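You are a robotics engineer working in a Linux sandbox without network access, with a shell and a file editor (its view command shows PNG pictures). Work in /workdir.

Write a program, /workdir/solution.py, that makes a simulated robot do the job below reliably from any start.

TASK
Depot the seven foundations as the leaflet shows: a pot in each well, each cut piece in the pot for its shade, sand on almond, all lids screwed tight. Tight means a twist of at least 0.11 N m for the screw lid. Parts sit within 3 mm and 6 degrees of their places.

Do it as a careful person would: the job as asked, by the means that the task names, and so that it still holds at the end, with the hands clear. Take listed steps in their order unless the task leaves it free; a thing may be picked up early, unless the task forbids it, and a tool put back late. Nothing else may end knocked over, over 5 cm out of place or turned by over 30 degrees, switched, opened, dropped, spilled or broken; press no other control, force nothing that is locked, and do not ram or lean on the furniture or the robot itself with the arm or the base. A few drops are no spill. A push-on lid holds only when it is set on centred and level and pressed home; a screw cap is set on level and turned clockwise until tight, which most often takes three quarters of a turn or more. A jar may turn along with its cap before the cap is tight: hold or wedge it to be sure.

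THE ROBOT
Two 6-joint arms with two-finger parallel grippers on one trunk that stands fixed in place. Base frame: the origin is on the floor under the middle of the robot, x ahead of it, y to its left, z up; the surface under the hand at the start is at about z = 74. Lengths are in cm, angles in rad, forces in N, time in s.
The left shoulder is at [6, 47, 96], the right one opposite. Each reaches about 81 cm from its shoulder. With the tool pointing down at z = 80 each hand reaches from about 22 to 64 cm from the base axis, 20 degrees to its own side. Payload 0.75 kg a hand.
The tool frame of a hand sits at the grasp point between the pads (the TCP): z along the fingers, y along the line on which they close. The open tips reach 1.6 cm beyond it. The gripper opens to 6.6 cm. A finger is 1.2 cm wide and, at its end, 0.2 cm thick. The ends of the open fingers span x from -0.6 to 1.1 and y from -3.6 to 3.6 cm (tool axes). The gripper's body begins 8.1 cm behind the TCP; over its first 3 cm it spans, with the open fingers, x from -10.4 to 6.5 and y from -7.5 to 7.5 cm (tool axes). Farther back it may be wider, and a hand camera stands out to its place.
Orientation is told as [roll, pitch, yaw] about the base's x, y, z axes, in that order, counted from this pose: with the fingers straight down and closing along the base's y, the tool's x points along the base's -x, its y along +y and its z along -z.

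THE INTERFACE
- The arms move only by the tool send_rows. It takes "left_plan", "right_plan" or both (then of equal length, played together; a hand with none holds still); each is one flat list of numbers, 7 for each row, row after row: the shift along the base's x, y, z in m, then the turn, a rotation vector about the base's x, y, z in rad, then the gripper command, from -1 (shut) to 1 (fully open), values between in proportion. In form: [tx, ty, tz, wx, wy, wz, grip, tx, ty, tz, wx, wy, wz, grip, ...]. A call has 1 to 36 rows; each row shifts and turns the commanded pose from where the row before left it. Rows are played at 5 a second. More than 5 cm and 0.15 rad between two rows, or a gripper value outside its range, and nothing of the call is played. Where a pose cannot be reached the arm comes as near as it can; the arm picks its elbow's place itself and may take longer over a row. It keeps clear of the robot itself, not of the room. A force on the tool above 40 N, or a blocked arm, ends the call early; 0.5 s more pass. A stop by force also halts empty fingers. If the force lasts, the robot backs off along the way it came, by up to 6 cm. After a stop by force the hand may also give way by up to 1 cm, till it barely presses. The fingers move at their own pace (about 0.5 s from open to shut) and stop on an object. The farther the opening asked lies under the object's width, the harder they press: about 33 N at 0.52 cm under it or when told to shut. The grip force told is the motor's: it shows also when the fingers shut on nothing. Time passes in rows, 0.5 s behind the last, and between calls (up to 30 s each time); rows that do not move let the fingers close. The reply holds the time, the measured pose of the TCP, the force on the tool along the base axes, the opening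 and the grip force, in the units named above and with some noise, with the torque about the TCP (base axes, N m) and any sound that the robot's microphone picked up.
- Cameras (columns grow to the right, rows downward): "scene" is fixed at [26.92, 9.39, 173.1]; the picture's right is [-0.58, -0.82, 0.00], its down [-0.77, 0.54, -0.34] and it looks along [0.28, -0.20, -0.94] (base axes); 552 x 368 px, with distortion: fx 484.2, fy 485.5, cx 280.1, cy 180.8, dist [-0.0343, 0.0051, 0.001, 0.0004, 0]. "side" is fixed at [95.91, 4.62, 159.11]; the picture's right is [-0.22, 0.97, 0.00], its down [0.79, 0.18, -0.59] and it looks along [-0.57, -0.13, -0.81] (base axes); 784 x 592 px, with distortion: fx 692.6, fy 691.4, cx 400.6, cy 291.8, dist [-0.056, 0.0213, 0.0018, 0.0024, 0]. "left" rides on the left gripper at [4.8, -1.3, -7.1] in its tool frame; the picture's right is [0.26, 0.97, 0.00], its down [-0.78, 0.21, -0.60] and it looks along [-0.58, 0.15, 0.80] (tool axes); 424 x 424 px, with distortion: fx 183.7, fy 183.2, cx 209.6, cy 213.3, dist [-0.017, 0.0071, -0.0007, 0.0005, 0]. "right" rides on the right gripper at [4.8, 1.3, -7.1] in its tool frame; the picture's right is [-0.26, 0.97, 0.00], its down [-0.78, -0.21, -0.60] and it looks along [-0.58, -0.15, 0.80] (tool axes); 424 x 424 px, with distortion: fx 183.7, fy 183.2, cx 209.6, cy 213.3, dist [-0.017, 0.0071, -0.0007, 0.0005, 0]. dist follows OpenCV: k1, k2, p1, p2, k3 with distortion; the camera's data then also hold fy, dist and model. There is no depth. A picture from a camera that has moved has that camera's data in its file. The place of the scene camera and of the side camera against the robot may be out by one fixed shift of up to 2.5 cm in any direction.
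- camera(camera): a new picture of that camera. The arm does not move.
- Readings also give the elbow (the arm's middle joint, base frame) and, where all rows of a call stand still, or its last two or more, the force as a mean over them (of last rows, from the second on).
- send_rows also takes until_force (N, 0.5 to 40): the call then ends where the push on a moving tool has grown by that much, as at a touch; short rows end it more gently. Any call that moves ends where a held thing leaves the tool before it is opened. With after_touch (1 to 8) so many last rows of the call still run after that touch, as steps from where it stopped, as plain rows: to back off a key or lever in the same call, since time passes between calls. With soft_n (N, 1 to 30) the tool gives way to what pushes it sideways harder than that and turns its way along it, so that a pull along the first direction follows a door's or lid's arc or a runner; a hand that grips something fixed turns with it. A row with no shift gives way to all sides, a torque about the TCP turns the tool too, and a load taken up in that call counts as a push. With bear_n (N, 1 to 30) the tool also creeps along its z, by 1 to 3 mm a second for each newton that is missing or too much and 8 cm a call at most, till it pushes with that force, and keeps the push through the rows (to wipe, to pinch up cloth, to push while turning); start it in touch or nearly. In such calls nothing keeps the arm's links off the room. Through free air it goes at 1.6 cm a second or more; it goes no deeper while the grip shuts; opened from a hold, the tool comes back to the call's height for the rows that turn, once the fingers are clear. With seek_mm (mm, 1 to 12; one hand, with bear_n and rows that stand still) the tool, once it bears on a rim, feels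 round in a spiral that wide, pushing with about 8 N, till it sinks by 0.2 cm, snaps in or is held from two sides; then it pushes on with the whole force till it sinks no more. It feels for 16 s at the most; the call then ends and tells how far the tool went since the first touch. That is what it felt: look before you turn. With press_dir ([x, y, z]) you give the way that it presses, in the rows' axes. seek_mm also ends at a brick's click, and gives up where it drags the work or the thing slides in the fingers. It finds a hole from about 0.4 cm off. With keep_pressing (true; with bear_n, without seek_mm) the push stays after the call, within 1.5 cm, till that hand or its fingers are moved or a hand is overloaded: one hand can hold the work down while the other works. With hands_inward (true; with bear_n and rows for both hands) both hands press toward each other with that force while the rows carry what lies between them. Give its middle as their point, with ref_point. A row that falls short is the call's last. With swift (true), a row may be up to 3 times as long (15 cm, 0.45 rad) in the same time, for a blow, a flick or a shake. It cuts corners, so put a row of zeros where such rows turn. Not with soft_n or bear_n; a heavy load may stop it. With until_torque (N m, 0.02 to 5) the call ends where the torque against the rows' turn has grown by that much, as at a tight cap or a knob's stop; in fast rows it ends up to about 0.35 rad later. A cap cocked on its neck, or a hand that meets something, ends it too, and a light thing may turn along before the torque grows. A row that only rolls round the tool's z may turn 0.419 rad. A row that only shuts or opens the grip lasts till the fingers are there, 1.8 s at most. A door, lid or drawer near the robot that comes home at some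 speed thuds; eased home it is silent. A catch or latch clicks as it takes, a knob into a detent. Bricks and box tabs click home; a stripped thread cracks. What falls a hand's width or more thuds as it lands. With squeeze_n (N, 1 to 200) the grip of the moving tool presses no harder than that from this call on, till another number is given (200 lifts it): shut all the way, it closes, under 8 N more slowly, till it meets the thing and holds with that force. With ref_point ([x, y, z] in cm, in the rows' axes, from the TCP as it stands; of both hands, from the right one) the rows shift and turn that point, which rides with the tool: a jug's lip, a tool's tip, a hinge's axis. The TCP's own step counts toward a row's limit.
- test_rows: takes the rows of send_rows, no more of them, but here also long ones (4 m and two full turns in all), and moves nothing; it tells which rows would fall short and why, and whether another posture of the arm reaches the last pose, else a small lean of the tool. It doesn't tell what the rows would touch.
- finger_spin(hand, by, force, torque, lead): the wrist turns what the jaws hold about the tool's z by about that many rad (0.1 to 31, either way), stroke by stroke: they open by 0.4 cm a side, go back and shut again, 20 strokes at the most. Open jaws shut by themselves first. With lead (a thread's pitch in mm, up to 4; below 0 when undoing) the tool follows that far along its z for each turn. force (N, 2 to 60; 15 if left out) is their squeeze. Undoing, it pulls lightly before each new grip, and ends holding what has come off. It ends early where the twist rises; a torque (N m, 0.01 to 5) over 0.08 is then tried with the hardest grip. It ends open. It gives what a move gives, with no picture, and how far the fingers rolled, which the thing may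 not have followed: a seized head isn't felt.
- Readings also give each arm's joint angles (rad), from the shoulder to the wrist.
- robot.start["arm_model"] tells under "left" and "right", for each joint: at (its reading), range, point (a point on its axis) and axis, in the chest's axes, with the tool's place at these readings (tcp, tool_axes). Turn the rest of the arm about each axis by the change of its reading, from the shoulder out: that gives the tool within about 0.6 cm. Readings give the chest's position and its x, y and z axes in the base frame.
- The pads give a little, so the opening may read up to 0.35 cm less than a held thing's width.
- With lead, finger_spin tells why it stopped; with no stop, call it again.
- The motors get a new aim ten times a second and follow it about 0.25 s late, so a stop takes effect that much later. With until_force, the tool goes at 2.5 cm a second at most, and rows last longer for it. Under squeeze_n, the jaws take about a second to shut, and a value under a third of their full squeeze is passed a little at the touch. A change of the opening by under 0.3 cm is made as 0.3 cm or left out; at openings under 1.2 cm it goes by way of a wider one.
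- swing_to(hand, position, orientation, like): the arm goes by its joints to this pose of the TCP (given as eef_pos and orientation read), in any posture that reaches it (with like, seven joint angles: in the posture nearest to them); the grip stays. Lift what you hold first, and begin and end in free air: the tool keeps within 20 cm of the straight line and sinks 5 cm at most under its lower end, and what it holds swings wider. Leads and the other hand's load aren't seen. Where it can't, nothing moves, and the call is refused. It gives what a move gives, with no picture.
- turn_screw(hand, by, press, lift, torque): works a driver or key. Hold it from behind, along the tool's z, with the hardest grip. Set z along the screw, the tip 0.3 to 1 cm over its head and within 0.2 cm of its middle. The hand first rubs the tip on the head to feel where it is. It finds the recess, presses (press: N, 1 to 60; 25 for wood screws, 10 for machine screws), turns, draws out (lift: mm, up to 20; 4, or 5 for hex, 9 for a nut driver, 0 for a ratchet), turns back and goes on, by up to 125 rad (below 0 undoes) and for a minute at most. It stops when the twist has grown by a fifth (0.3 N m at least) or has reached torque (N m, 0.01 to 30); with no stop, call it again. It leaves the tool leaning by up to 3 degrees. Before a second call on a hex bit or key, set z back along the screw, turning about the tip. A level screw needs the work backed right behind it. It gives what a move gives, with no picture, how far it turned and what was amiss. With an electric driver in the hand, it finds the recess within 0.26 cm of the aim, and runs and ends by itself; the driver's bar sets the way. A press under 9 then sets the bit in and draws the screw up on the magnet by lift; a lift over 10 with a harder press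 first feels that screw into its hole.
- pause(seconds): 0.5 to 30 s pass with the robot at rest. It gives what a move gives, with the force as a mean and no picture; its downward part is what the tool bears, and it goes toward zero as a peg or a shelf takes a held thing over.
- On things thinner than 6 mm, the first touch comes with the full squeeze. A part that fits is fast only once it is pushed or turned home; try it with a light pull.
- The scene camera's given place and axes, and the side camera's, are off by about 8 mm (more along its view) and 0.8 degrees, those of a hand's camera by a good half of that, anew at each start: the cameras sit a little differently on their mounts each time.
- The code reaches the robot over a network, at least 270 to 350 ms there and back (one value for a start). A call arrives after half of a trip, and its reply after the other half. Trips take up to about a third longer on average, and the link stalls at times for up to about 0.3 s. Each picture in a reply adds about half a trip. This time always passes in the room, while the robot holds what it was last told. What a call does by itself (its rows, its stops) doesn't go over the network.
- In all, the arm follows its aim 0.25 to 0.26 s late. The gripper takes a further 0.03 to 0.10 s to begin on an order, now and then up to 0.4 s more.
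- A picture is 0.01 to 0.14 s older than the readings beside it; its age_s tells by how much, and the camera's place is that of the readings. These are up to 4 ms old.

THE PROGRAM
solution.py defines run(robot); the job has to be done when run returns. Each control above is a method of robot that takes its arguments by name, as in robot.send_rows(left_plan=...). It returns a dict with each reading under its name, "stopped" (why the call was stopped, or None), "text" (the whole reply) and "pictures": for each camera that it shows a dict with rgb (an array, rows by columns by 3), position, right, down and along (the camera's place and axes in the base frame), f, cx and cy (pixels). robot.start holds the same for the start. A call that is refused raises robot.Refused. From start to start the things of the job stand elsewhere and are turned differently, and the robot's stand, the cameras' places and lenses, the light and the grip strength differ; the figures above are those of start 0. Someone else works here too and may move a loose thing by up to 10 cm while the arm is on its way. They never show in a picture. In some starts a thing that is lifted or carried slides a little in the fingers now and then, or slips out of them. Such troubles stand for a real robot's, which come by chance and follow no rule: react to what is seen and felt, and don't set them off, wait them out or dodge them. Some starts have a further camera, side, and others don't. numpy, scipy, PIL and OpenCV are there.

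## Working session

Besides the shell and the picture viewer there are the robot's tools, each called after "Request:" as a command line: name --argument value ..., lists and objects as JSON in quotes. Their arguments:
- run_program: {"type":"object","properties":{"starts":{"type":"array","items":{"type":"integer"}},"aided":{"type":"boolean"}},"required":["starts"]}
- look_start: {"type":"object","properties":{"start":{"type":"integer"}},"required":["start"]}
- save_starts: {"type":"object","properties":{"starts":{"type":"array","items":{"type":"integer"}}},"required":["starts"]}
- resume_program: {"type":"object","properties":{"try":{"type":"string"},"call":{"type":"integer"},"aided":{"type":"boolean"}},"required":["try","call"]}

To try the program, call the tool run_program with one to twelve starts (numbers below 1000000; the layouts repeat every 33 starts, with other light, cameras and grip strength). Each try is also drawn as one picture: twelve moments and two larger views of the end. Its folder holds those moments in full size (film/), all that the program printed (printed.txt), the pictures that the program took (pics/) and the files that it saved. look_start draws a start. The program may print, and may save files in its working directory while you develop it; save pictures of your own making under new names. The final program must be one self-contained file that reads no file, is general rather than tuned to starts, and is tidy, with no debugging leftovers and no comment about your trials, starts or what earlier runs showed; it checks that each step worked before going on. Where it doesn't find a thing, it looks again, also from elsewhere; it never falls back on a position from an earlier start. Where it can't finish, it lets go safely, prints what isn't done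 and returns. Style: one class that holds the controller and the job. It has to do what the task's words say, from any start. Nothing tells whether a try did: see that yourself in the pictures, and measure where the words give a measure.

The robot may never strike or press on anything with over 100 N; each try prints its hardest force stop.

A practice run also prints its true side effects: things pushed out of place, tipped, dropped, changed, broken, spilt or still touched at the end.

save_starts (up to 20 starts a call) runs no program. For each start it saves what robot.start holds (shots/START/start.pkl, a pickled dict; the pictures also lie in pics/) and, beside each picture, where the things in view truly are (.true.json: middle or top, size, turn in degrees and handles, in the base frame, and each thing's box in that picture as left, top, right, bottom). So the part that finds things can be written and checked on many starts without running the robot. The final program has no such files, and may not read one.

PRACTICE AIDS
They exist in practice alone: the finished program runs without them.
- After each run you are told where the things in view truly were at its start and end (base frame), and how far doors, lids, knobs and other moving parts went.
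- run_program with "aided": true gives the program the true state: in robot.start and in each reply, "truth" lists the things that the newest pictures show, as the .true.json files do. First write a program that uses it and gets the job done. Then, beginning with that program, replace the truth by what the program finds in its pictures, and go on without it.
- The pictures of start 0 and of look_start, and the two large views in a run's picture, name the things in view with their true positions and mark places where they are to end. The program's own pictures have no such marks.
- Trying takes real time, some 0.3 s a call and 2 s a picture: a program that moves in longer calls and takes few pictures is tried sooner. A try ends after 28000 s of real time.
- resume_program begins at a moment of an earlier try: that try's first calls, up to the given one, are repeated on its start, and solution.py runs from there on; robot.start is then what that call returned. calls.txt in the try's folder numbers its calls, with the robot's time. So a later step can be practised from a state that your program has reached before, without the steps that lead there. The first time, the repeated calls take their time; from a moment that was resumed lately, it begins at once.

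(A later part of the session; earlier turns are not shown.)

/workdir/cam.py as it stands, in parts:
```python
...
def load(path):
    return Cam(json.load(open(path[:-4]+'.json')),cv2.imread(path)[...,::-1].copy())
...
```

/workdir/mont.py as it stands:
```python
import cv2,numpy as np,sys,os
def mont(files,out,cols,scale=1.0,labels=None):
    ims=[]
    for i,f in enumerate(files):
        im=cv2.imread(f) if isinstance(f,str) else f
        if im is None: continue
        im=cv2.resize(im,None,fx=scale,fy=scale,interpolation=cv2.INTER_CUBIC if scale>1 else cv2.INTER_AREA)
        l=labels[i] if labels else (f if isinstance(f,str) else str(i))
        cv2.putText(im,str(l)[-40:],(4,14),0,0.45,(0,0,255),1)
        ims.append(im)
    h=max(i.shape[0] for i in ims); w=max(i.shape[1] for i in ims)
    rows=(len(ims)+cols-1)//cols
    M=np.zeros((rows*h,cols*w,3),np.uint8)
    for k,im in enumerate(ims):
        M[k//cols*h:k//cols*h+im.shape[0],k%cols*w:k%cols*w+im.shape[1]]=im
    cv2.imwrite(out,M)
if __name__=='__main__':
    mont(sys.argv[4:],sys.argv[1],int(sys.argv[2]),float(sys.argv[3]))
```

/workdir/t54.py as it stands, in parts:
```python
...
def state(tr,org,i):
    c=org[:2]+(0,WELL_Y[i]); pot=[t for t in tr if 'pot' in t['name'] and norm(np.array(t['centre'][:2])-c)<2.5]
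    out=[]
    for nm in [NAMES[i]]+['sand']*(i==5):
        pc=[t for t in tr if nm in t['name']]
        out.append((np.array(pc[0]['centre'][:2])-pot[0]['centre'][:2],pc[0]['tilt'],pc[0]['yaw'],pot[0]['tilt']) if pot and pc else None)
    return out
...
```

```bash
cd /workdir && cat src/d_job.py; cat src/z_rec.py
```

```text
    # ------------------------------------------------------------ finding things

    def of_kind(self, kind):
        return [thing for thing in self.things if thing.kind is kind]

    def missing(self, kind):
        return len(self.of_kind(kind)) < kind.count

    def discover(self, views, kind):
        """Add what the views show of a kind and is not yet known."""
        fits = detect(views, kind)
        if kind in PIECES:
            stick = pose((STICK_X, STICK_Y[PIECES.index(kind)], PIECE_Z))
            seen = [refine(view, kind, stick, spread(0.2, 1e-4), 0.3) for view in views]
            if sum(fit.score > 1.1 for fit in seen) >= 2:
                fits.insert(0, Record(pose=stick, score=1, vote=1))
        for fit in fits:
            gaps = [norm(thing.pose[:2, 3] - fit.pose[:2, 3]) - 0.35 * (thing.kind.width + kind.width) for thing in self.things]
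            if self.missing(kind) and min(gaps) > 0:
                self.things.append(Record(kind=kind, pose=fit.pose, loose=True))
                print("found", kind.name, fit.pose[:3, 3].round(1), round(np.degrees(tilt_of(fit.pose))), round(fit.score, 2), round(fit.vote, 2))  #DBG

    def vantages(self, arm, point):
        """Poses from which the hand camera sees the table about a point."""
        facing = self.bearing(arm, point)
        for ahead, yaw in ((-6, 0), (0, 0.9), (6, 0), (0, -0.9)):
            spot = point + turn(facing * Z) @ (ahead * X)
            tool = self.within_reach(arm, pose((*spot[:2], 91), pointing(facing + yaw, 0)))
            if self.reaches(arm, tool, REACH + 1) and self.room(carry(tool, hand_points(OPEN))) > 1.5:
                yield tool

    def tour(self, arm, targets):
        self.take_turn(arm)
        views = []
        for target in targets:
            self.travel(arm, target, width=OPEN)
            views.append(self.look(arm))
            self.note("tour", views[-1])  #DBG
        return views

    def search(self, kind, near=None):
        """Look for missing things of a kind: about the given place, then over the whole table."""
        tours = [] if near is None else [(self.active, self.vantages(self.active, near))]
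        for arm in sorted(self.arms, key=lambda arm: arm is not self.active):
            side = 1 if arm is self.left else -1
            for spot in ((-14, 8), (-8, 30), (14, 32)):
                tours.append((arm, self.vantages(arm, np.array([spot[0], side * spot[1], MAT_Z]))))
        for arm, targets in tours:
            if self.missing(kind):
                print("search", kind.name, arm.name)  #DBG
                self.discover(self.tour(arm, targets), kind)

    def prepare(self):
        self.find_fixture()
        views = self.calibrate(self.left) + self.calibrate(self.right)
        for view in views: self.note("survey", view)  #DBG
        for kind in (POT, LID):
            self.discover(views, kind)
        for kind in (POT, LID):
            self.search(kind)

    # ------------------------------------------------------------ planning

    @staticmethod
    def bearing(arm, point):
        return np.arctan2(point[1] - arm.base[1, 3], point[0] - arm.base[0, 3])

    def comfort(self, arm, tool, opening, ignore):
        """How well the hand fits into this pose, or None if it does not."""
        if any((np.abs(twist_between(tool, failed)) < (1, 1, 1, 0.3, 0.3, 0.3)).all() for failed in self.failed_grips):
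            return None
        if not (self.reaches(arm, tool, REACH - 0.4) and self.reaches(arm, shifted(tool, 3.5 * Z))):
            return None
        hand = carry(tool, hand_points(opening))
        room, headroom = self.room(hand, ignore), self.headroom(hand)
        if room < 0.25 or headroom < 0.03:
            return None
        return min(room, 1.2) + 3 * min(headroom, 0.4) - abs(self.joints(arm, tool)[5])

    def stance(self, arm, kind, frame, lean, opening, ignore):
        """The best yaw of the hand about a thing in this pose, or None."""
        options = [(self.comfort(arm, frame @ grip_pose(kind, yaw, lean), opening, ignore), yaw) for yaw in kind.turns]
        return max((option for option in options if option[0] is not None), default=(None, None))[1]

    def plan(self, arm, thing, start, goal, ignore=()):
        """The least slanted grip with which the arm can take the thing from the start to the goal, or None."""
        kind, ignore = thing.kind, [thing, *ignore]
        for lean in np.radians(np.arange(0, 55, 3)):
            give = self.stance(arm, kind, goal, lean, kind.width + 0.8, ignore)
            take = None if give is None else self.stance(arm, kind, start, lean, kind.width + 1.4, ignore)
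            if take is not None:
                return Record(arm=arm, thing=thing, lean=lean, grip=grip_pose(kind, take, lean),
                              goal=goal @ pose(rotation=turn((give - take) * Z)))
        return None

    def best_plan(self, thing, start, goal, ignore=()):
        plans = [self.plan(arm, thing, start, goal, ignore) for arm in self.arms]
        return min(filter(None, plans), key=lambda plan: plan.lean, default=None)

    def free_spots(self, thing):
        """Free places on the mat in front of the palette, those best reached by both arms first."""
        spots = [np.array([x, y, MAT_Z]) for x in (-12.3, -10.5, -8.7) for y in np.arange(-24, 24.1, 1.5)]
        spots = [spot for spot in spots if self.room(spot[None] + 0.5 * Z, [thing]) > 4.2]
        return sorted(spots, key=lambda spot: max(norm(spot - arm.base[:3, 3]) for arm in self.arms))

    def relay_plan(self, thing, goal, ignore):
        """A plan to set the thing down where it can be taken on to the goal.  Its lean is the larger of the two."""
        plans = []
        for spot in self.free_spots(thing)[:24:3]:
            first = self.best_plan(thing, thing.pose, pose(spot, turn(np.pi / 4 * Z)))
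            second = first and self.best_plan(thing, first.goal, goal, ignore)
            if second:
                plans.append((first.lean + second.lean, altered(first, lean=max(first.lean, second.lean))))
        return min(plans, key=lambda option: option[0], default=(None, None))[1]

    def fetch(self, kind, goal, side, ignore=()):
        """Take up the loose thing that lies farthest to the given side, in a grip that suits the goal."""
        if not any(thing.loose for thing in self.of_kind(kind)):
            self.search(kind)
        for thing in sorted(self.of_kind(kind), key=lambda thing: -side * thing.pose[1, 3]):
            if not thing.loose:
                continue
            plan = self.best_plan(thing, thing.pose, goal, ignore)
            aslant = kind is not POT and tilt_of(thing.pose) > 0.06
            if plan is None or aslant or (kind not in PIECES and plan.lean > np.radians(25)):
                relay = self.relay_plan(thing, goal, ignore)
                if relay and (plan is None or aslant or relay.lean < plan.lean - np.radians(7)):
                    print("relay", relay.goal[:3, 3], plan and np.degrees(plan.lean))  #DBG
                    self.pick(relay)
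                    self.put_down(relay.arm, relay.goal)
                    plan = self.best_plan(thing, thing.pose, goal, ignore)
            if plan:
                self.pick(plan)
                return plan
        return None

    # ------------------------------------------------------------ taking and letting go

    def sight(self, arm, thing):
        """Measure a thing that lies right before the hand.  A piece on its stick is a landmark instead."""
        kind, view = thing.kind, self.look(arm)
        on_stick = thing.pose[2, 3] > RACK_Z + 3
        if on_stick:
            fit = refine(view, kind, thing.pose, spread(0.25, 1e-3), 0.4, self.tool(arm)[:3, 3])
        else:
            fit = measure([view], kind, thing.pose[:3, 3], 0.8)
        print("   sight", round(fit.score, 2), fit.pose[:3, 3] - thing.pose[:3, 3], view.fit.matched)  #DBG
        self.note("sight", view, kind, fit.pose)  #DBG
        if fit.score < kind.clear:
            raise Lost(thing)
        if on_stick:
            self.correct(arm, fit)
        else:
            change = yaw_of(thing.pose) - yaw_of(fit.pose)
            change = np.round(change / (np.pi / 2)) * np.pi / 2 if kind is POT else change
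            thing.pose = fit.pose @ pose(rotation=turn(change * Z))

    def close(self, arm, kind):
        """Shut the fingers gently while the arm stays as it is.  Returns whether they hold such a thing."""
        self.play(arm, [arm.q], then=0, hold=1, free=False, squeeze_n=kind.squeeze)
        for _ in range(3):
            if arm.reply[arm.name + "_grip_force"] < 0.5 * kind.squeeze:
                self.play(arm, [], hold=2, free=False)
        return abs(arm.width - kind.width) < 0.35

    def pick(self, plan):
        arm, thing, kind = plan.arm, plan.thing, plan.thing.kind
        print("pick", kind.name, arm.name, round(np.degrees(plan.lean)), thing.pose[:3, 3].round(1), "call", self.robot.n)  #DBG
        self.take_turn(arm)
        self.failed_grips.append(thing.pose @ plan.grip)
        self.travel(arm, shifted(thing.pose @ plan.grip, (kind.height + 1.3) * Z), width=kind.width + 2.9)
        self.sight(arm, thing)
        tool = thing.pose @ plan.grip
        self.move(arm, shifted(tool, (kind.height - kind.grip_height + 0.6) * Z), tool, step=1.5, width=kind.width + 1.4, hold=2)
        if norm(twist_between(self.tool(arm), tool)[:3]) > 0.7:
            raise Lost(thing)
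        self.settle(arm, tool, 0.1, 0.1, 0.02)
        if not self.close(arm, kind):
            raise Lost(thing)
        self.failed_grips.pop()
        arm.held, arm.hold = thing, inv(self.tool(arm)) @ thing.pose
        arm.hold[1, 3] -= middle_of(kind, arm.hold)[1]
        arm.grasp = arm.hold
        print("   grip", arm.width, arm.reply[arm.name + "_grip_force"], twist_between(self.tool(arm), tool)[:3])  #DBG
        self.move(arm, shifted(self.tool(arm), 2.0 * Z), hold=2)
        if kind is POT:
            self.check_hold(arm)

    def check_hold(self, arm):
        """Measure how the held thing sits in the fingers.  Returns the view."""
        view, kind = self.look(arm), arm.held.kind
        doubt = spread((0.15, 0.06, 0.15), (0.015, 0.02 if kind in PIECES else 0.05, 0.02))
        fit = refine(altered(view, pose=arm.mount), kind, arm.grasp, doubt, 0.4)
        print("   hold", round(fit.score, 2), fit.twist, view.fit.matched, view.fit.twist[:3])  #DBG
        self.note("hold", view, kind, self.tool(arm) @ fit.pose, self.tool(arm) @ arm.grasp)  #DBG
        if fit.score > kind.clear:
            arm.hold = fit.pose
        return view

    def held_pose(self, arm):
        return self.tool(arm) @ arm.hold

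    def bring(self, arm, goal, height):
        """Carry the held thing to the given height above the goal."""
        self.travel(arm, shifted(goal, height * Z) @ inv(arm.hold))

    def let_go(self, arm, rise=3.0):
        thing, arm.held = arm.held, None
        thing.pose = self.held_pose(arm)
        self.play(arm, [arm.q], then=thing.kind.width + 0.7, hold=1, free=False)
        print("   let go", twist_between(thing.pose, self.held_pose(arm)), arm.width, arm.reply[arm.name + "_grip_force"])  #DBG
        self.note("open", self.hand_view(arm), thing.kind, self.held_pose(arm))  #DBG
        self.move(arm, shifted(self.tool(arm), rise * Z), hold=2)

    def put_down(self, arm, goal):
        thing = arm.held
        self.bring(arm, goal, 1.5)
        self.check_hold(arm)
        self.move(arm, shifted(goal, -0.1 * Z) @ inv(arm.hold), step=0.7, hold=1, free=False)
        self.let_go(arm)
        thing.pose = resting(thing.kind, thing.pose[:3, 3], yaw_of(thing.pose), "mat")

    def recover(self, thing):
        """Open the hand, draw it back and look for the thing that was lost."""
        arm, near = self.active, self.tool(self.active)[:3, 3]
        print("LOST", thing and thing.kind.name, "held" if arm.held else "", near, "call", self.robot.n)  #DBG
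        arm.held = None
        self.things = [other for other in self.things if other is not thing]
        self.play(arm, [arm.q], then=max(arm.width, thing.kind.width if thing else 0) + 0.7, hold=1, free=False)
        self.move(arm, self.within_reach(arm, shifted(self.tool(arm), 5 * Z)), hold=2)
        if thing:
            self.search(thing.kind, near)

    # ------------------------------------------------------------ pots

    def insert_pot(self, arm, goal):
        """Dip one corner into the well, push it into the well's corner, then level the pot and lower it."""
        inward = np.sign(arm.base[:3, 3] - goal[:3, 3]) * (1, 1, 0)
        corner = goal[:3, 3] + POT_HALF * inward

        def slanted(slant, push, height):
            frame = nudge(goal, np.r_[push * inward + height * Z, slant * np.cross(Z, inward)], corner)
            return frame @ inv(arm.hold)

        self.travel(arm, slanted(0.1, -0.25, WELL_DEPTH + 0.9))
        view = self.look(arm)
        self.note("over", view, POT, self.held_pose(arm))  #DBG
        self.move(arm, slanted(0.1, -0.25, WELL_DEPTH + 0.2), hold=2)
        self.settle(arm, slanted(0.1, -0.25, WELL_DEPTH + 0.2), 0.12, 0.15, 0.02)
        for stage in ((0.1, -0.25, WELL_DEPTH - 0.5), (0.1, 0.25, WELL_DEPTH - 0.6), (0, 0.2, -0.1), (0, 0, -0.2)):
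            self.move(arm, slanted(*stage), step=0.4, hold=1, free=False)
        error = twist_between(goal, self.held_pose(arm))
        print("   inserted", error)  #DBG
        return error[2] < 0.3

    def find_neck(self, view, frame, doubt):
        """Fit the neck of a pot that stands in its well."""
        return fit_edges([tinted(view, POT)], neck_edges, frame, spread((doubt, doubt, 0.01), 0.003), (2, 1.5, 1.5), least=1.0)

    def check_neck(self, arm, well):
        """Measure the held thing and the neck of the pot under it in one picture."""
        view = self.check_hold(arm)
        fit = self.find_neck(hide(view, [hull_of(arm.held.kind, self.held_pose(arm))], 2), well.pot.pose, 0.03)
        print("   under", round(fit.share, 2), fit.matched, fit.twist[:2])  #DBG
        well.pot.pose = fit.pose

    def place_pot(self, well):
        plan = self.fetch(POT, well.pose, -1)
        if not plan:
            return False
        arm, pot = plan.arm, plan.thing
        if not self.insert_pot(arm, plan.goal):
            self.move(arm, shifted(self.tool(arm), 2.5 * Z), hold=2)
            self.put_down(arm, pose(self.free_spots(pot)[0], plan.goal[:3, :3]))
            return False
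        self.let_go(arm)
        view = self.look(arm)
        fit = self.find_neck(view, well.pose, 0.06)
        print("   neck", round(fit.share, 2), fit.matched, fit.twist[:2])  #DBG
        self.note("placed", view, POT, fit.pose)  #DBG
        pot.pose, pot.loose, well.pot = fit.pose, False, pot
        return True

    # ------------------------------------------------------------ pieces

    def place_piece(self, kind, well):
        """Lower the piece into the pot's neck as far as the fingers allow and release it there."""
        rim = well.pose[2, 3] + POT_HEIGHT
        plan = self.fetch(kind, shifted(well.pose, (POT_HEIGHT - 0.2) * Z), 0, [well.pot, *well.pieces])
        if not plan:
            return False
        arm, piece = plan.arm, plan.thing
        self.bring(arm, shifted(plan.goal, 0.2 * Z), 1.6)
        for height in (0.7, 0.0):
            self.check_neck(arm, well)
            goal = pose((*well.pot.pose[:2, 3], rim), plan.goal[:3, :3])
            tool = goal @ inv(arm.hold)
            tool = shifted(tool, (rim + 0.25 + height - carry(tool, hand_points(kind.width))[:, 2].min()) * Z)
            self.move(arm, tool, step=0.7, hold=2)
        n = self.robot.n  #DBG
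        self.settle(arm, tool, 0.05, 0.1, 0.02, 15)
        self.check_hold(arm)  #DBG
        print("   at", twist_between(goal, self.held_pose(arm)), "tries", self.robot.n - n - 1, "call", self.robot.n)  #DBG
        self.let_go(arm)
        view = self.look(arm)
        well.pot.pose = self.find_neck(view, well.pot.pose, 0.04).pose
        seat = shifted(well.pot.pose, (POT_FLOOR + sum(other.kind.height for other in well.pieces)) * Z)
        face = ring_edges(PIECE_RIM, kind.height - 0.03, -1)
        fit = fit_edges([tinted(view, kind)], lambda eye: face, seat, spread((0.3, 0.3, 0.02), 0.003), (6, 4, 3, 2, 1.5), least=kind.least)
        print("   piece", kind.name, round(fit.share, 2), fit.twist[:2], "pot", (well.pot.pose - well.pose)[:2, 3])  #DBG
        self.note("placed", view, kind, fit.pose)  #DBG
        piece.pose, piece.loose = fit.pose, False
        well.pieces.append(piece)
        return True

    # ------------------------------------------------------------ lids

    def find_lid(self, arm, guess):
        """Fit a lid that sits on its pot."""
        view = self.look(arm)
        fit = refine(view, LID, guess, spread((0.1, 0.1, 0.3), 0.05), 0.4)
        self.note("rest", view, LID, fit.pose, guess)  #DBG
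        return fit

    def place_lid(self, well):
        """Centre the lid, bring its skirt just over the neck and let it settle on the thread by itself."""
        rim = shifted(well.pose, POT_HEIGHT * Z)
        plan = self.fetch(LID, shifted(rim, -LID_START * Z), 1, [well.pot, *well.pieces])
        if not plan:
            return False
        arm, lid = plan.arm, plan.thing
        self.bring(arm, plan.goal, 1.9)
        for height in (0.9, 0.35):
            self.check_neck(arm, well)
            top = pose((*well.pot.pose[:2, 3], rim[2, 3]), plan.goal[:3, :3])
            self.move(arm, shifted(top, height * Z) @ inv(arm.hold), step=0.7, hold=2)
        self.check_hold(arm)
        n = self.robot.n  #DBG
        self.settle(arm, shifted(top, 0.15 * Z) @ inv(arm.hold), 0.06, 0.07, 0.012, 8)
        m = self.robot.n  #DBG
        self.settle(arm, shifted(top, -0.05 * Z) @ inv(arm.hold), 0.04, 0.06, 0.012, 12, free=False)
        print("   hover", twist_between(top, self.held_pose(arm)), "tries", m - n, self.robot.n - m, "call", self.robot.n)  #DBG
        self.note("hover", self.hand_view(arm), LID, self.held_pose(arm), top)  #DBG
        self.let_go(arm, 2.0)
        fit = self.find_lid(arm, shifted(top, -LID_START * Z))
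        print("   rest", round(fit.score, 2), twist_between(top, fit.pose)[:5])  #DBG
        if fit.score < LID.clear:
            raise Lost(lid)
        lid.pose, lid.loose, well.lid = pose(fit.pose[:3, 3]), False, lid
        return True

    def stroke_plan(self, well):
        """The arm, lean and half angle of the longest easy turning stroke on this well's lid."""
        options, ignore = [], [well.lid, well.pot, *well.pieces]
        for arm, lean in itertools.product(self.arms, np.radians(np.arange(0, 43, 3))):
            facing = self.bearing(arm, well.pose[:3, 3])
            for half in np.arange(0.3, 1.85, 0.15):
                ends = [well.lid.pose @ grip_pose(LID, facing + side * half, lean) for side in (1, -1)]
                if any(self.comfort(arm, end, LID.width + 1.2, ignore) is None for end in ends):
                    break
                options.append(Record(arm=arm, lean=lean, half=half, facing=facing))
        return max(options, key=lambda option: np.log(option.half) - 3 * option.lean, default=None)

    def stroke(self, arm, well, grip, half):
        """Turn the gripped lid clockwise, in small steps near the thread's end.  Returns the twist if that has risen."""
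        seated = well.lid.pose
        hold, yaw = inv(self.tool(arm)) @ seated, half
        hold[1, 3] -= middle_of(LID, hold)[1]
        while yaw > 0.05 - half:
            step = min(yaw + half, np.clip(FREE_TURN - well.turned, 0.15, 0.9))
            seated[2, 3] -= LID_PITCH * step / (2 * np.pi) * (well.turned < FREE_TURN + 1)
            axis = pose((*(self.tool(arm) @ hold)[:2, 3], seated[2, 3] - 0.1))
            yaws = np.linspace(yaw, yaw - step, int(step / 0.12) + 3)[1:]
            self.play(arm, [self.joints(arm, axis @ grip(angle)) for angle in yaws], hold=1, free=False, until_torque=0.3)
            yaw, well.turned = yaw - step, well.turned + step
            twist = abs(np.dot(arm.reply[arm.name + "_moment"], forward(arm.q)[:3, 2]) / forward(arm.q)[2, 2])
            print(f"      {well.turned:.2f}:{twist:.2f}", arm.reply[arm.name + "_moment"], twist_between(seated @ grip(yaw), self.tool(arm))[[0, 1, 2, 5]], np.round(arm.reply[arm.name + "_ft_force"]), arm.width)  #DBG
            if arm.reply["stopped"] or twist > 0.24 or arm.width < LID.width - 0.4:
                return twist, yaw
        return None, yaw

    def tighten(self, well):
        """Turn the lid, stroke by stroke, until the twist is well over that asked for."""
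        plan = self.stroke_plan(well)
        if not plan:
            return False
        arm, lid = plan.arm, well.lid
        print("   strokes", arm.name, round(np.degrees(plan.lean)), round(plan.half, 2), "call", self.robot.n)  #DBG

        def grip(yaw):
            return grip_pose(LID, plan.facing + yaw, plan.lean)

        self.take_turn(arm)
        self.travel(arm, shifted(lid.pose, 1.6 * Z) @ grip(plan.half), width=LID.width + 1.2)
        fit = self.find_lid(arm, lid.pose)
        if fit.score > LID.clear:
            lid.pose = pose(fit.pose[:3, 3])
        while True:
            self.move(arm, lid.pose @ grip(plan.half), hold=2)
            self.settle(arm, lid.pose @ grip(plan.half), 0.08, 0.12, 0.02)
            if not self.close(arm, LID):
                raise Lost(None)
            twist, yaw = self.stroke(arm, well, grip, plan.half)
            self.play(arm, [arm.q], then=LID.width + 1.2, hold=1, free=False)
            if twist is not None or well.turned > 10:
                break
            self.play(arm, [self.joints(arm, shifted(lid.pose, 0.15 * Z) @ grip(angle)) for angle in np.arange(yaw, plan.half, 0.14)])
        self.move(arm, shifted(self.tool(arm), 2.0 * Z), hold=2)
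        self.travel(arm, shifted(lid.pose, 2.2 * Z) @ grip(0))
        fit = self.find_lid(arm, lid.pose)
        gap = fit.pose[2, 3] - (well.pose[2, 3] + POT_HEIGHT - LID_END)
        print("   screwed", round(fit.score, 2), round(gap, 2), twist, "call", self.robot.n)  #DBG
        well.tight = twist is not None and gap < 0.15
        return True

    # ------------------------------------------------------------ the job

    def attempt(self, step, *arguments):
        """Do one step of the job, several times over if need be."""
        for _ in range(5):
            try:
                if step(*arguments):
                    return True
            except Lost as lost:
                self.recover(*lost.args)
        return False

    def work(self):
        self.prepare()
        self.checkpoint("ready")  #DBG
        for well in reversed(self.wells):
            self.attempt(self.place_pot, well)
        self.checkpoint("pots")  #DBG
        for kind, well in zip(PIECES, self.wells + self.wells[-1:]):
            if well.pot:
                self.attempt(self.place_piece, kind, well)
        self.checkpoint("pieces")  #DBG
        for well in self.wells:
            if well.pieces and self.attempt(self.place_lid, well):
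                self.checkpoint(f"lid{well.pose[1, 3]:.0f}")  #DBG
                self.attempt(self.tighten, well)
        for arm in self.arms:
            self.park(arm)
        print([(bool(well.pot), len(well.pieces), bool(well.lid), bool(well.tight)) for well in self.wells])  #DBG


import pickle, traceback, base64, zlib, copy
KINDS = {k.name: k for k in (POT, LID, *PIECES)}
class Rec:
    def __init__(s, robot):
        s.r = robot; s.start = robot.start; s.Refused = robot.Refused; s.log = []; s.n = 0; s.truth = robot.start.get('truth')
    def stat(s, *a): KEEP.setdefault('stat', []).append((s.n, *a))
    def __getattr__(s, name):
        def call(**kw):
            out = getattr(s.r, name)(**kw); s.n += 1
            s.truth = out.get('truth') or s.truth
            if 'ound' in out.get('text', '') and name != 'camera': print('      SOUND', s.n, [l for l in out['text'].split('\n') if 'ound' in l])
            s.log.append((name, kw, {k: v for k, v in out.items() if k not in ('pictures', 'text')})); return out
        return call
KEEP = {'notes': [], 'ckpt': {}}
def _note(self, label, view, kind=None, frame=None, extra=None):
    small = altered(view, rgb=cv2.imencode('.png', np.clip(view.rgb / self.active.balance if label != 'survey' else view.rgb, 0, 255).round().astype(np.uint8))[1], grey=None, hidden=np.packbits(view.hidden), balance=self.active.balance if label != 'survey' else 1.0,
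                    truth=self.robot.truth, tool=self.tool(self.active), arm=self.active.name, extra=extra, width=self.active.width)
    KEEP['notes'].append((label, small, kind and kind.name, frame, self.robot.n))
class _P(pickle.Pickler):
    def persistent_id(s, o): return next((n for n, k in KINDS.items() if o is k), None)
class _U(pickle.Unpickler):
    def persistent_load(s, n): return KINDS[n]
def _checkpoint(self, label):
    import io; f = io.BytesIO(); _P(f).dump({k: v for k, v in vars(self).items() if k != 'robot'})
    KEEP['ckpt'][label] = (self.robot.n, f.getvalue()); print('== checkpoint', label, self.robot.n)
Depotter.note = _note; Depotter.checkpoint = _checkpoint
def restore(robot):
    import io; d = Depotter.__new__(Depotter); n, state = pickle.loads(zlib.decompress(base64.b64decode(STATE)))
    vars(d).update(_U(io.BytesIO(state)).load()); d.robot = robot; robot.n = n
    return d
np.set_printoptions(precision=2, suppress=True, linewidth=200)
def run(robot):
    rec = Rec(robot); KEEP['truth'] = rec.truth
    import io, contextlib; out = io.StringIO()
    try:
        with contextlib.redirect_stdout(out):
            try: main(rec, KEEP)
            except Exception: traceback.print_exc(file=out)
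    finally:
        open('out.txt', 'w').write(out.getvalue()); print('\n'.join(out.getvalue().split('\n')[-TAIL:]))
        pickle.dump(rec.log, open('log.pkl', 'wb')); pickle.dump(KEEP, open('keep.pkl', 'wb'))
```

```bash
cd /workdir && sed -i "s/\['sand'\]\*(i==5)/['sand']*int(i==5)/" t54.py && cat dv.py && python t54.py 026
```

```text
import pickle,time,sys,glob
exec(open('/workdir/src/a_geo.py').read())
for _f in sorted(glob.glob('/workdir/src/[bcd]_*.py')): _src=globals().get('_src','')+open(_f).read()
exec(_src)
from mont import mont
from tr import truth
np.set_printoptions(precision=2,suppress=True,linewidth=220)
def lk(run,name='keep'): return pickle.load(open(glob.glob(f'/workdir/runs/{run}*')[0]+f'/{name}.pkl','rb'))
def fullview(v):
    if v.rgb.ndim<3: v=altered(v,rgb=cv2.imdecode(v.rgb,1)*v.balance,hidden=np.unpackbits(v.hidden).reshape(424,424))
    rgb=v.rgb.astype(np.float32); return altered(v,rgb=rgb,grey=rgb.mean(2))
def crop(v,P,half=3.0,size=420,gain=1.0,marks=()):
    uv=project(v,np.array(P,float)); w=v.focal[0]*half/((P-v.pose[:3,3])@v.pose[:3,2]); sc=size/2/w
    M=np.array([[sc,0,size/2-uv[0]*sc],[0,sc,size/2-uv[1]*sc]]); im=cv2.warpAffine(v.rgb.astype(np.float32),M,(size,size),flags=cv2.INTER_CUBIC)
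    if gain!=1: im=(im-np.median(im.reshape(-1,3),0))*gain+110
    im=np.clip(im,0,255).astype(np.uint8)
    for Q,col in marks:
        for u in (project(v,Q) if Q.shape[-1]==3 else Q): cv2.circle(im,tuple((M@np.r_[u,1]).round().astype(int).tolist()),1,col,-1)
    return im[...,::-1].copy()
def overlay(v,E,T=np.eye(4),sc=3,box=None,reach=2):
    im=cv2.resize(np.clip(v.rgb,0,255).astype(np.uint8),None,fx=sc,fy=sc,interpolation=cv2.INTER_CUBIC)
    pts,pix,nr,seen=edge_pixels(v,T,E); off,ok=find_steps(v.grey,pix,nr,reach,3)
    for u,n,o,k in zip(pix,nr,off,ok):
        a=tuple(((u+.5)*sc-.5).round().astype(int).tolist())
        cv2.circle(im,a,1,(0,255,0) if k else (255,0,0),-1)
        if k: cv2.line(im,a,tuple(((u+n*o*6+.5)*sc-.5).round().astype(int).tolist()),(255,0,255),1)
    if box: im=im[box[1]*sc:box[3]*sc,box[0]*sc:box[2]*sc]
    return im[...,::-1].copy()
NAMES=['cocoa','chestnut','amber','toffee','honey','almond','sand']
def survey(s,run='012'):
    K=pickle.load(open(f'/workdir/runs/{run}_start{s}/keep.pkl','rb')); T=K['truth']
    org=np.mean([np.array(t['centre'])-(9.6,STICK_Y[NAMES.index(t['name'].split()[1])],0) for t in T if 'cut' in t['name']],0)*(1,1,0)
    for t in T: t['p']=np.array(t.get('centre',t.get('top')))-org
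    K['org']=org; K['views']=[fullview(v) for v in K['left']+K['right']]
    return K
## 026_start101
0 l 0 388 hov [ 0.6 -0.1 -1.7] open [ 0.6 -0.1 -1.3] rest [-0.9  0.4 -3.8] | 0,1 2,-4t1P1 2,-4 2,-4
1 l 9 436 hov [ 0.1 -0.  -0.8] open [ 0.   0.2 -0.7] rest [ 0.2 -0.1 -3.4] | -1,1 -1,1 -1,1 -1,1
2 r 9 508 hov [-0.5  0.2  1. ] open [-0.7  0.6  1.1] rest [ 0.2  0.5 -3.8] | 0,-1 1,0 0,0 0,0
3 r 0 602 hov [0.2 0.1 0.9] open [1.1 0.1 1.1] rest [ 0.2  0.1 -2.9] | 1,0 1,0 1,0 1,0
4 r 0 655 hov [-0.2  0.  -0.2] open [-0.1 -0.  -0.3] rest [ 0.2 -0.1 -2.7] | -1,0 -1,0 -1,0 -1,0
5 r 0 726 hov [ 0.5 -0.3 -1.1] open [ 0.8 -0.5 -1.1] rest [-0.  -0.  -3.1] | 0,1/2,1 -4,3/-4,2 -3,3/-3,2 -3,3/-3,2
## 026_start102
0 l 1 346 hov [-0.4  0.1 -0.6] open [ 0.6 -0.2 -0.1] rest [-0.1  0.2 -3.2] | 1,2 1,2 1,1 1,1
1 l 12 408 hov [ 0.5 -0.1 -0.1] open [ 1.6 -0.6 -0.3] rest [ 0.5  0.5 -2.7] | -1,1 0,0t1P1 -1,0 -1,0
2 r 8 492 hov [ 0.2  0.3 -0.5] open [-0.3  0.2 -0.5] rest [-0.1  0.4 -3.2] | 0,-1 0,-2t1P1 -1,-1 -1,-1
3 r 0 566 hov [ 0.3 -0.1 -0.9] open [ 0.5 -0.1 -0.9] rest [ 0.2 -0.6 -2.2] | 0,-1 1,0 1,0 1,0
4 r 1 640 hov [ 0.1 -0.1 -0.8] open [ 0.1 -0.1 -0.9] rest [ 0.2 -0.  -2. ] | 0,0 2,1 2,1 2,1
5 r 1 694 hov [ 0.   0.3 -0.7] open [-0.5  0.6 -0.3] rest [ 0.4  0.3 -3.3] | -2,-1/-3,1 -2,0/-3,1 -2,0/-3,2 -2,0/-3,2
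## 026_start103
0 l 1 355 hov [-0.1 -0.1  0.1] open [-0.2 -0.   0.2] rest [-0.1 -0.1 -3. ] | -1,0 0,-5t1P1 0,-4 0,-4
1 r 25 423 hov [-1.3 -0.4  2.3] open [-1.4 -0.5  2.3] rest [-1.3  2.   0.3] | 0,-1 0,0 -4,-3t12P12 -4,-3t12P12
2 r 14 566 hov [-0.  -0.   0.4] open [ 0.1 -0.3  0.5] rest [ 0.5  0.3 -2.1] | 1,-1 2,-1 2,-1 2,-1
3 r 0 635 hov [-0.5 -0.2 -0.7] open [-1.3 -0.2 -1.8] rest [ 0.  -0.2 -2.4] | 1,0 2,0 2,0 2,0
4 r 1 698 hov [ 0.2  0.2 -1.5] open [ 0.2  0.2 -1.5] rest [ 0.4  0.5 -2.9] | 2,2 3,2 3,2 3,2
5 r 1 746 hov [ 0.2  0.3 -0.8] open [-0.3  0.1 -0.8] rest [ 0.4  0.2 -2.9] | -1,0/0,0 -1,0t1P1/-1,0t1P1 0,0/0,0 0,0/0,0
## 026_start104
0 l 3 411 hov [ 0.1 -0.1 -0.5] open [ 0.4  0.  -1.4] rest [ 0.9  0.1 -2.7] | 0,0 1,1 0,1 0,1
1 r 13 487 hov [ 0.1  0.  -0.1] open [-0.3  0.5  0.4] rest [ 0.3 -0.1 -3.2] | -1,0 0,0 -1,0 -1,0
2 r 1 566 hov [ 0.1 -0.1  0. ] open [ 0.5 -0.  -1.2] rest [ 0.6  0.5 -1.6] | 0,1 1,-2t1P1 1,-2 1,-2
3 r 0 621 hov [ 0.2 -0.2 -0.7] open [-0.  -0.4 -0.5] rest [ 0.4 -0.  -2. ] | -1,-1 -1,0 -1,0 -1,0
4 r 0 668 hov [ 0.3 -0.  -1. ] open [ 0.3  0.2 -0.8] rest [ 0.2  0.  -2.1] | -1,-1 -1,0 -1,0 -1,0
5 r 0 726 hov [-0.5  0.3  0.6] open [-0.6  0.3  0.6] rest [ 0.9  0.1 -2.1] | 1,1/1,0 1,1/1,0 2,1/4,0 2,1/4,0
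## 026_start105
0 l 1 348 hov [-0.3 -0.2  0.1] open [ 0.5 -0.4  0.2] rest [ 0.5 -0.  -2.4] | -1,0 -1,0 -1,0 -1,0
1 r 24 414 hov [-0.1 -0.   0.1] open [-0.7 -0.3 -1. ] rest [ 0.6  1.1 -2.8] | 0,-2 0,-2 1,-1 1,-1
2 r 9 507 hov [-1.2  0.2  2. ] open [-1.3  0.2  2.1] rest [-0.9  0.5 -3.6] | 1,0 1,0t2P2 1,0 1,0
3 r 1 577 hov [0.5 0.3 0. ] open [0.9 0.6 0.1] rest [ 1.1  0.4 -2.7] | 0,1 -1,4 -1,4 -1,4
4 r 0 622 hov [ 0.3 -0.3 -0.9] open [-0.5 -0.7 -1. ] rest [ 0.1 -0.1 -2.9] | -1,-1 -2,-2 -1,-2 -1,-2
5 r 0 679 hov [0.  0.2 0. ] open [-0.1  0.2  0.1] rest [ 0.7  1.1 -2.7] | -1,2/0,2 -1,3/0,2 0,2/-3,-3 0,2/-3,-3
## 026_start107
0 l 0 335 hov [-0.1  0.  -0.6] open [-0.1  0.  -0.6] rest [ 0.2  0.3 -3.2] | -1,1 -1,1 -1,1 -1,1
1 r 22 391 hov [-1.2 -0.3  1. ] open [-1.3 -0.4  1.2] rest [ 0.4 -0.5 -3.2] | 0,-1 0,0 1,0 1,0
2 r 8 469 hov [0.2 0.2 0.6] open [ 1.5 -0.   0.8] rest [ 0.2 -0.1 -3.6] | 0,0 1,1 1,1 1,1
3 r 1 564 hov [-0.1  0.1  0.1] open [0.1 0.3 0.2] rest [ 0.7  0.2 -3.3] | 0,0 0,-1 0,0 0,0
4 r 13 614 hov [ 0.1 -0.4 -0.7] open [ 0.3 -0.2 -0.7] rest [-0.1 -0.2 -2.9] | 0,0 2,3 2,3 2,3
5 r 1 666 hov [-0.2  0.3 -0.3] open [-0.8 -0.4 -0.3] rest [-0.   0.1 -3.1] | 0,0/-1,0 0,0/0,0 0,0/0,0 0,0/0,0
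## 026_start108
0 l 0 336 hov [ 0.2 -0.1 -0.7] open [ 0.1  0.7 -0.5] rest [ 0.1  0.4 -2.9] | 1,0 -2,0 -2,0 -2,0
1 l 6 395 hov [0.  0.2 0.5] open [0.1 0.1 0.6] rest [ 0.2 -0.  -3. ] | 1,-1 1,-1 1,-1 1,-1
3 r 0 476 hov [0.5 0.1 0.1] open [0.6 0.1 1.8] rest [ 0.4  0.5 -2.5] | 1,-1 1,-1 1,-1 1,-1
4 r 0 532 hov [-0.  0. -1.] open [-0.9 -0.1 -1.2] rest [-0.   0.1 -3.1] | -1,-1 0,0 0,0 0,0
5 r 1 596 hov [ 1.3 -4.5  0.8] open [-5.8  3.7  0.5] rest [ 2.1  1.3 -8.4] | 0,0/1,-2 0,0/1,-2 -1,0/1,-2 -1,0/1,-2
## 026_start110
0 l 1 351 hov [-0.6  0.1  1.1] open [-0.7 -0.4  1.2] rest [-0.8 -0.2 -1.2] | -1,0 -1,3 -1,3 -1,3
1 r 22 427 hov [-1.   0.1  0.6] open [-1.7  0.4  0.7] rest [ 0.2  0.8 -2.2] | 1,0 1,1 -4,3t100P15 -4,3t100P15
1 r 22 481 hov [-2.9  1.1  4.3] open [-3.6  2.5  6.1] rest [ 0.  -0.3 -4. ] | -5,2t100P14 -3,0t90P3 -4,2t99P13 -4,2t99P14
2 r 9 561 hov [-0.5 -0.2  0.7] open [-2.5 -0.5  5.3] rest [ 0.7 -0.4 -2.4] | 0,-1 0,-1 0,-1 0,-1
3 r 1 641 hov [-0.2  0.3  0.1] open [-0.7 -0.7  0.4] rest [ 1.1 -0.5 -1.7] | 0,-1 1,-1t1P1 0,0 0,0
4 r 1 704 hov [-1.3 -0.6  1.6] open [-1.4 -0.5  1.7] rest [-1.5  1.4 -0. ] | 0,0 0,0 14,-2t180P132 7,-2t180P157
4 r 0 746 hov [-0.1 -0.2  0.4] open [ 0.6 -0.   0.7] rest [-1.5 -0.6 -2.1] | 3,-2t180P180 3,-2t180P180 3,-2t180P180 3,-2t180P180
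## 026_start111
0 l 4 401 hov [-0.5  0.  -0.6] open [-0.5 -0.4 -0.8] rest [ 0.1 -0.1 -3.1] | 0,1 0,1 0,1 0,1
1 r 12 466 hov [-0.3  0.2  0.8] open [ 0.1 -0.1  0.8] rest [-0.   0.  -3.6] | 0,0 0,0 0,0 0,0
2 r 1 538 hov [-1.1 -0.1  1.2] open [-0.5 -1.   1.4] rest [ 1.6  1.9 -7.1] | -1,-1 -1,0 4,-1t90 4,-1t90
2 r 1 580 hov [ 0.4 -0.8  1. ] open [ 1.  -0.5  1.1] rest [ 1.3  0.4 -2.7] | 4,-1t90 4,-1t90 4,-1t90 4,-1t90
3 r 0 672 hov [-0.1 -0.3 -0.6] open [ 0.2 -0.1 -0.6] rest [ 0.2 -0.1 -2.9] | -1,0 -2,-4 -1,-4 -1,-4
4 r 1 727 hov [0.1 0.2 0.1] open [-0.3  0.8  0.2] rest [-0.4 -0.6 -2.8] | 3,0 1,-3 1,-2 1,-2
5 r 1 788 hov [ 0.1 -0.1 -0.1] open [-0.2  0.5  0.3] rest [ 0.4  0.1 -2.9] | -1,0/-1,0 -1,0/0,-1 0,0/0,0 0,0/0,0
## 026_start112
0 l 1 358 hov [ 0.4  0.1 -0.5] open [ 0.5  0.1 -0.5] rest [ 0.3  0.2 -3.4] | -1,0 -1,0 -1,0 -1,0
1 l 6 461 hov [ 0.4  0.4 -0.7] open [ 0.2 -0.  -0.4] rest [-0.1  0.5 -2.7] | 0,0 0,0 0,0 0,0
2 r 10 535 hov [ 0.7  0.5 -2.6] open [ 1.5  0.4 -4.2] rest [ 0.6  0.3 -3.2] | 1,3 1,3t1P1 1,3 1,3
3 r 0 605 hov [ 0.1 -0.  -0.6] open [ 0.1  0.2 -0.7] rest [ 0.2  0.1 -2.8] | 0,0 0,0 0,0 0,0
4 r 0 663 hov [ 0.2  0.2 -0.9] open [ 0.2  0.4 -1. ] rest [-0.1  0.2 -2.4] | -1,-1 -1,-1 -1,-1 -1,-1
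5 r 0 731 hov [-0.1 -0.4 -0.1] open [-0.5 -0.8 -0.1] rest [-0.1  0.3 -3. ] | 0,0/0,1 0,0/0,0 0,0/0,1 0,0/0,1
## 026_start113
0 l 1 352 hov [ 0.4 -0.1 -0.9] open [-0.4 -0.4 -1.7] rest [ 1.6 -0.4 -2.8] | 0,1 1,1 1,0 1,0
1 l 4 417 hov [ 1.3 -0.1 -2.2] open [ 1.1  0.  -3.9] rest [ 0.1  0.4 -3.5] | -1,-1 -1,-1 0,0 0,0
2 r 9 549 hov [ 0.3  0.  -0.5] open [-0.1  0.4 -0.9] rest [ 0.6 -0.4 -3.4] | 0,0 -1,-1t1P1 0,0 0,0
3 r 0 609 hov [-0.3 -0.1 -0.9] open [-0.2 -0.  -0.7] rest [-0.1  0.2 -3. ] | -1,-1 -1,-1 -1,-1 -1,-1
4 r 1 667 hov [-0.  -0.1  0.9] open [ 0.  -0.   1.2] rest [ 0.1 -0.1 -3.2] | 0,0 0,0 0,0 0,0
5 r 1 721 hov [-0.4 -0.2 -0. ] open [-0.1 -0.7 -0.2] rest [ 0.4  1.  -3.1] | 0,0/0,1 0,0/0,1 0,0/0,1 0,0/0,1
## 026_start114
0 l 6 329 hov [ 0.2 -0.2 -0.2] open [0.6 0.1 0. ] rest [ 0.7 -0.2 -3.3] | -1,2 0,1 -1,1 -1,1
1 r 13 458 hov [-0.3  0.8 -1. ] open [-0.7  0.5 -0.8] rest [-0.8  0.7 -3.6] | -1,1 3,-2t1P1 3,-3 3,-3
2 r 0 514 hov [-0.5 -0.1 -0.1] open [ 0.5 -0.1 -0.8] rest [-0.1  0.3 -2.7] | -1,-1 -1,-1 -1,-1 -1,-1
3 r 2 572 hov [ 0.9 -0.1  0.1] open [ 0.8 -0.1  0.1] rest [ 0.8 -0.1 -2.9] | 0,-1 0,0t1P1 -1,0 -1,0
4 r 1 641 hov [ 0.1 -0.4 -0.1] open [ 0.1 -0.5 -0.3] rest [ 0.  -0.3 -2.8] | -1,-1 -2,2 -2,2 -2,2
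5 r 0 686 hov [-0.  -0.  -1.1] open [ 0.1  0.5 -0.9] rest [-0.3 -0.1 -3.5] | -2,1/0,2 -2,1/0,2 -2,1/0,2 -2,1/0,2
```

View /workdir/start0/pics/000_side.png

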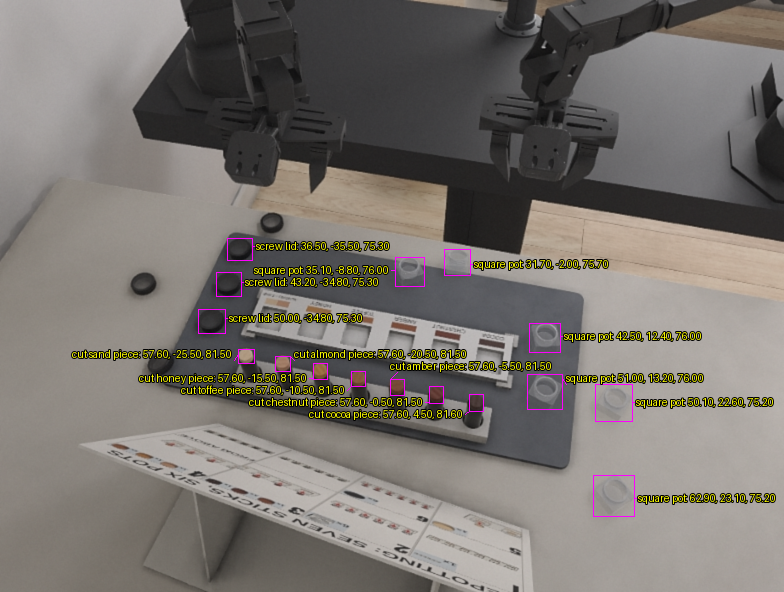

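```bash
cd /workdir && ls runs/026_start101 runs/026_start101/film; ls shots/0/pics; python -c "
import json;d=json.load(open('shots/0/pics/000_scene.true.json'))
print(json.dumps(d)[:3000])"; head -c 5000 runs/026_start101/printed.txt
```

```text
runs/026_start101:
calls.txt
film
film.png
keep.pkl
log.pkl
out.txt
pics
printed.txt
solution.py

runs/026_start101/film:
00_0s.png
01_41s.png
02_101s.png
03_149s.png
04_234s.png
05_331s.png
06_517s.png
07_709s.png
08_876s.png
09_1024s.png
10_1264s.png
11_1448s.png
000_left.json
000_left.png
000_left.true.json
000_right.json
000_right.png
000_right.true.json
000_scene.json
000_scene.png
000_scene.true.json
000_side.json
000_side.png
000_side.true.json
{"time_s": 0.0, "things": [{"name": "square pot", "centre": [50.1, 22.6, 75.2], "size": [3.6, 3.6, 2.4], "yaw": 67.0, "tilt": 0, "foot_top_z": [74.0, 76.4], "box": [151, 287, 173, 309]}, {"name": "square pot", "centre": [35.1, -8.8, 76.0], "size": [3.6, 3.6, 2.4], "yaw": -148.0, "tilt": 0, "foot_top_z": [74.8, 77.2], "box": [322, 257, 345, 281]}, {"name": "square pot", "centre": [62.9, 23.1, 75.2], "size": [3.6, 3.6, 2.4], "yaw": -46.0, "tilt": 0, "foot_top_z": [74.0, 76.4], "box": [117, 236, 140, 258]}, {"name": "square pot", "centre": [42.5, 12.4, 76.0], "size": [3.6, 3.6, 2.4], "yaw": 16.0, "tilt": 0, "foot_top_z": [74.8, 77.2], "box": [212, 287, 230, 306]}, {"name": "square pot", "centre": [51.0, 13.2, 76.0], "size": [3.6, 3.6, 2.4], "yaw": 163.0, "tilt": 0, "foot_top_z": [74.8, 77.2], "box": [188, 255, 210, 278]}, {"name": "square pot", "centre": [31.7, -2.0, 75.7], "size": [3.6, 3.6, 2.4], "yaw": -167.0, "tilt": 17, "foot_top_z": [73.9, 77.5], "box": [304, 290, 329, 316]}, {"name": "cut cocoa piece", "centre": [57.6, 4.5, 81.6], "size": [1.8, 1.8, 1.0], "yaw": -90.0, "tilt":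 0, "foot_top_z": [81.0, 82.1], "box": [209, 203, 219, 213]}, {"name": "cut chestnut piece", "centre": [57.6, -0.5, 81.5], "size": [1.8, 1.8, 1.0], "yaw": -90.0, "tilt": 0, "foot_top_z": [81.0, 82.1], "box": [230, 190, 240, 200]}, {"name": "cut amber piece", "centre": [57.6, -5.5, 81.5], "size": [1.8, 1.8, 1.0], "yaw": -90.0, "tilt": 0, "foot_top_z": [81.0, 82.0], "box": [252, 176, 261, 186]}, {"name": "cut toffee piece", "centre": [57.6, -10.5, 81.5], "size": [1.8, 1.8, 1.0], "yaw": -90.0, "tilt": 0, "foot_top_z": [81.0, 82.0], "box": [273, 163, 281, 172]}, {"name": "cut honey piece", "centre": [57.6, -15.5, 81.5], "size": [1.8, 1.8, 0.9], "yaw": -90.0, "tilt": 0, "foot_top_z": [81.0, 82.0], "box": [293, 150, 302, 159]}, {"name": "cut almond piece", "centre": [57.6, -20.5, 81.5], "size": [1.8, 1.8, 0.9], "yaw": -90.0, "tilt": 0, "foot_top_z": [81.0, 82.0], "box": [312, 138, 321, 147]}, {"name": "cut sand piece", "centre": [57.6, -25.5, 81.5], "size": [1.8, 1.8, 0.9], "yaw": -90.0, "tilt": 0, "foot_top_z": [81.0, 81.9], "box": [331, 124, 340, 134]}, {"name": "screw lid", "centre": [36.5, -35.5, 75.3], "size": [3.7, 3.7, 1.1], "yaw": -96.0, "tilt": 0, "foot_top_z": [74.8, 75.9], "box": [421, 182, 439, 201]}, {"name": "screw lid", "centre": [50.0, -34.8, 75.3], "size": [3.7, 3.7, 1.1], "yaw": -90.0, "tilt": 0, "foot_top_z": [74.8, 75.9], "box": [379, 138, 395, 154]}, {"name": "screw lid", "centre": [43.2, -34.8, 75.3], "size": [3.7, 3.7, 1.1], "yaw": -90.0, "tilt": 0, "foot_top_z": [74.8, 75.9], "box": [398, 161, 411, 178]}]}
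   screwed 1.44 0.06 0.3225681743552545 call 757
[(True, 1, True, True), (True, 1, True, True), (True, 1, True, True), (True, 1, True, True), (True, 1, True, True), (True, 2, True, True)]
```

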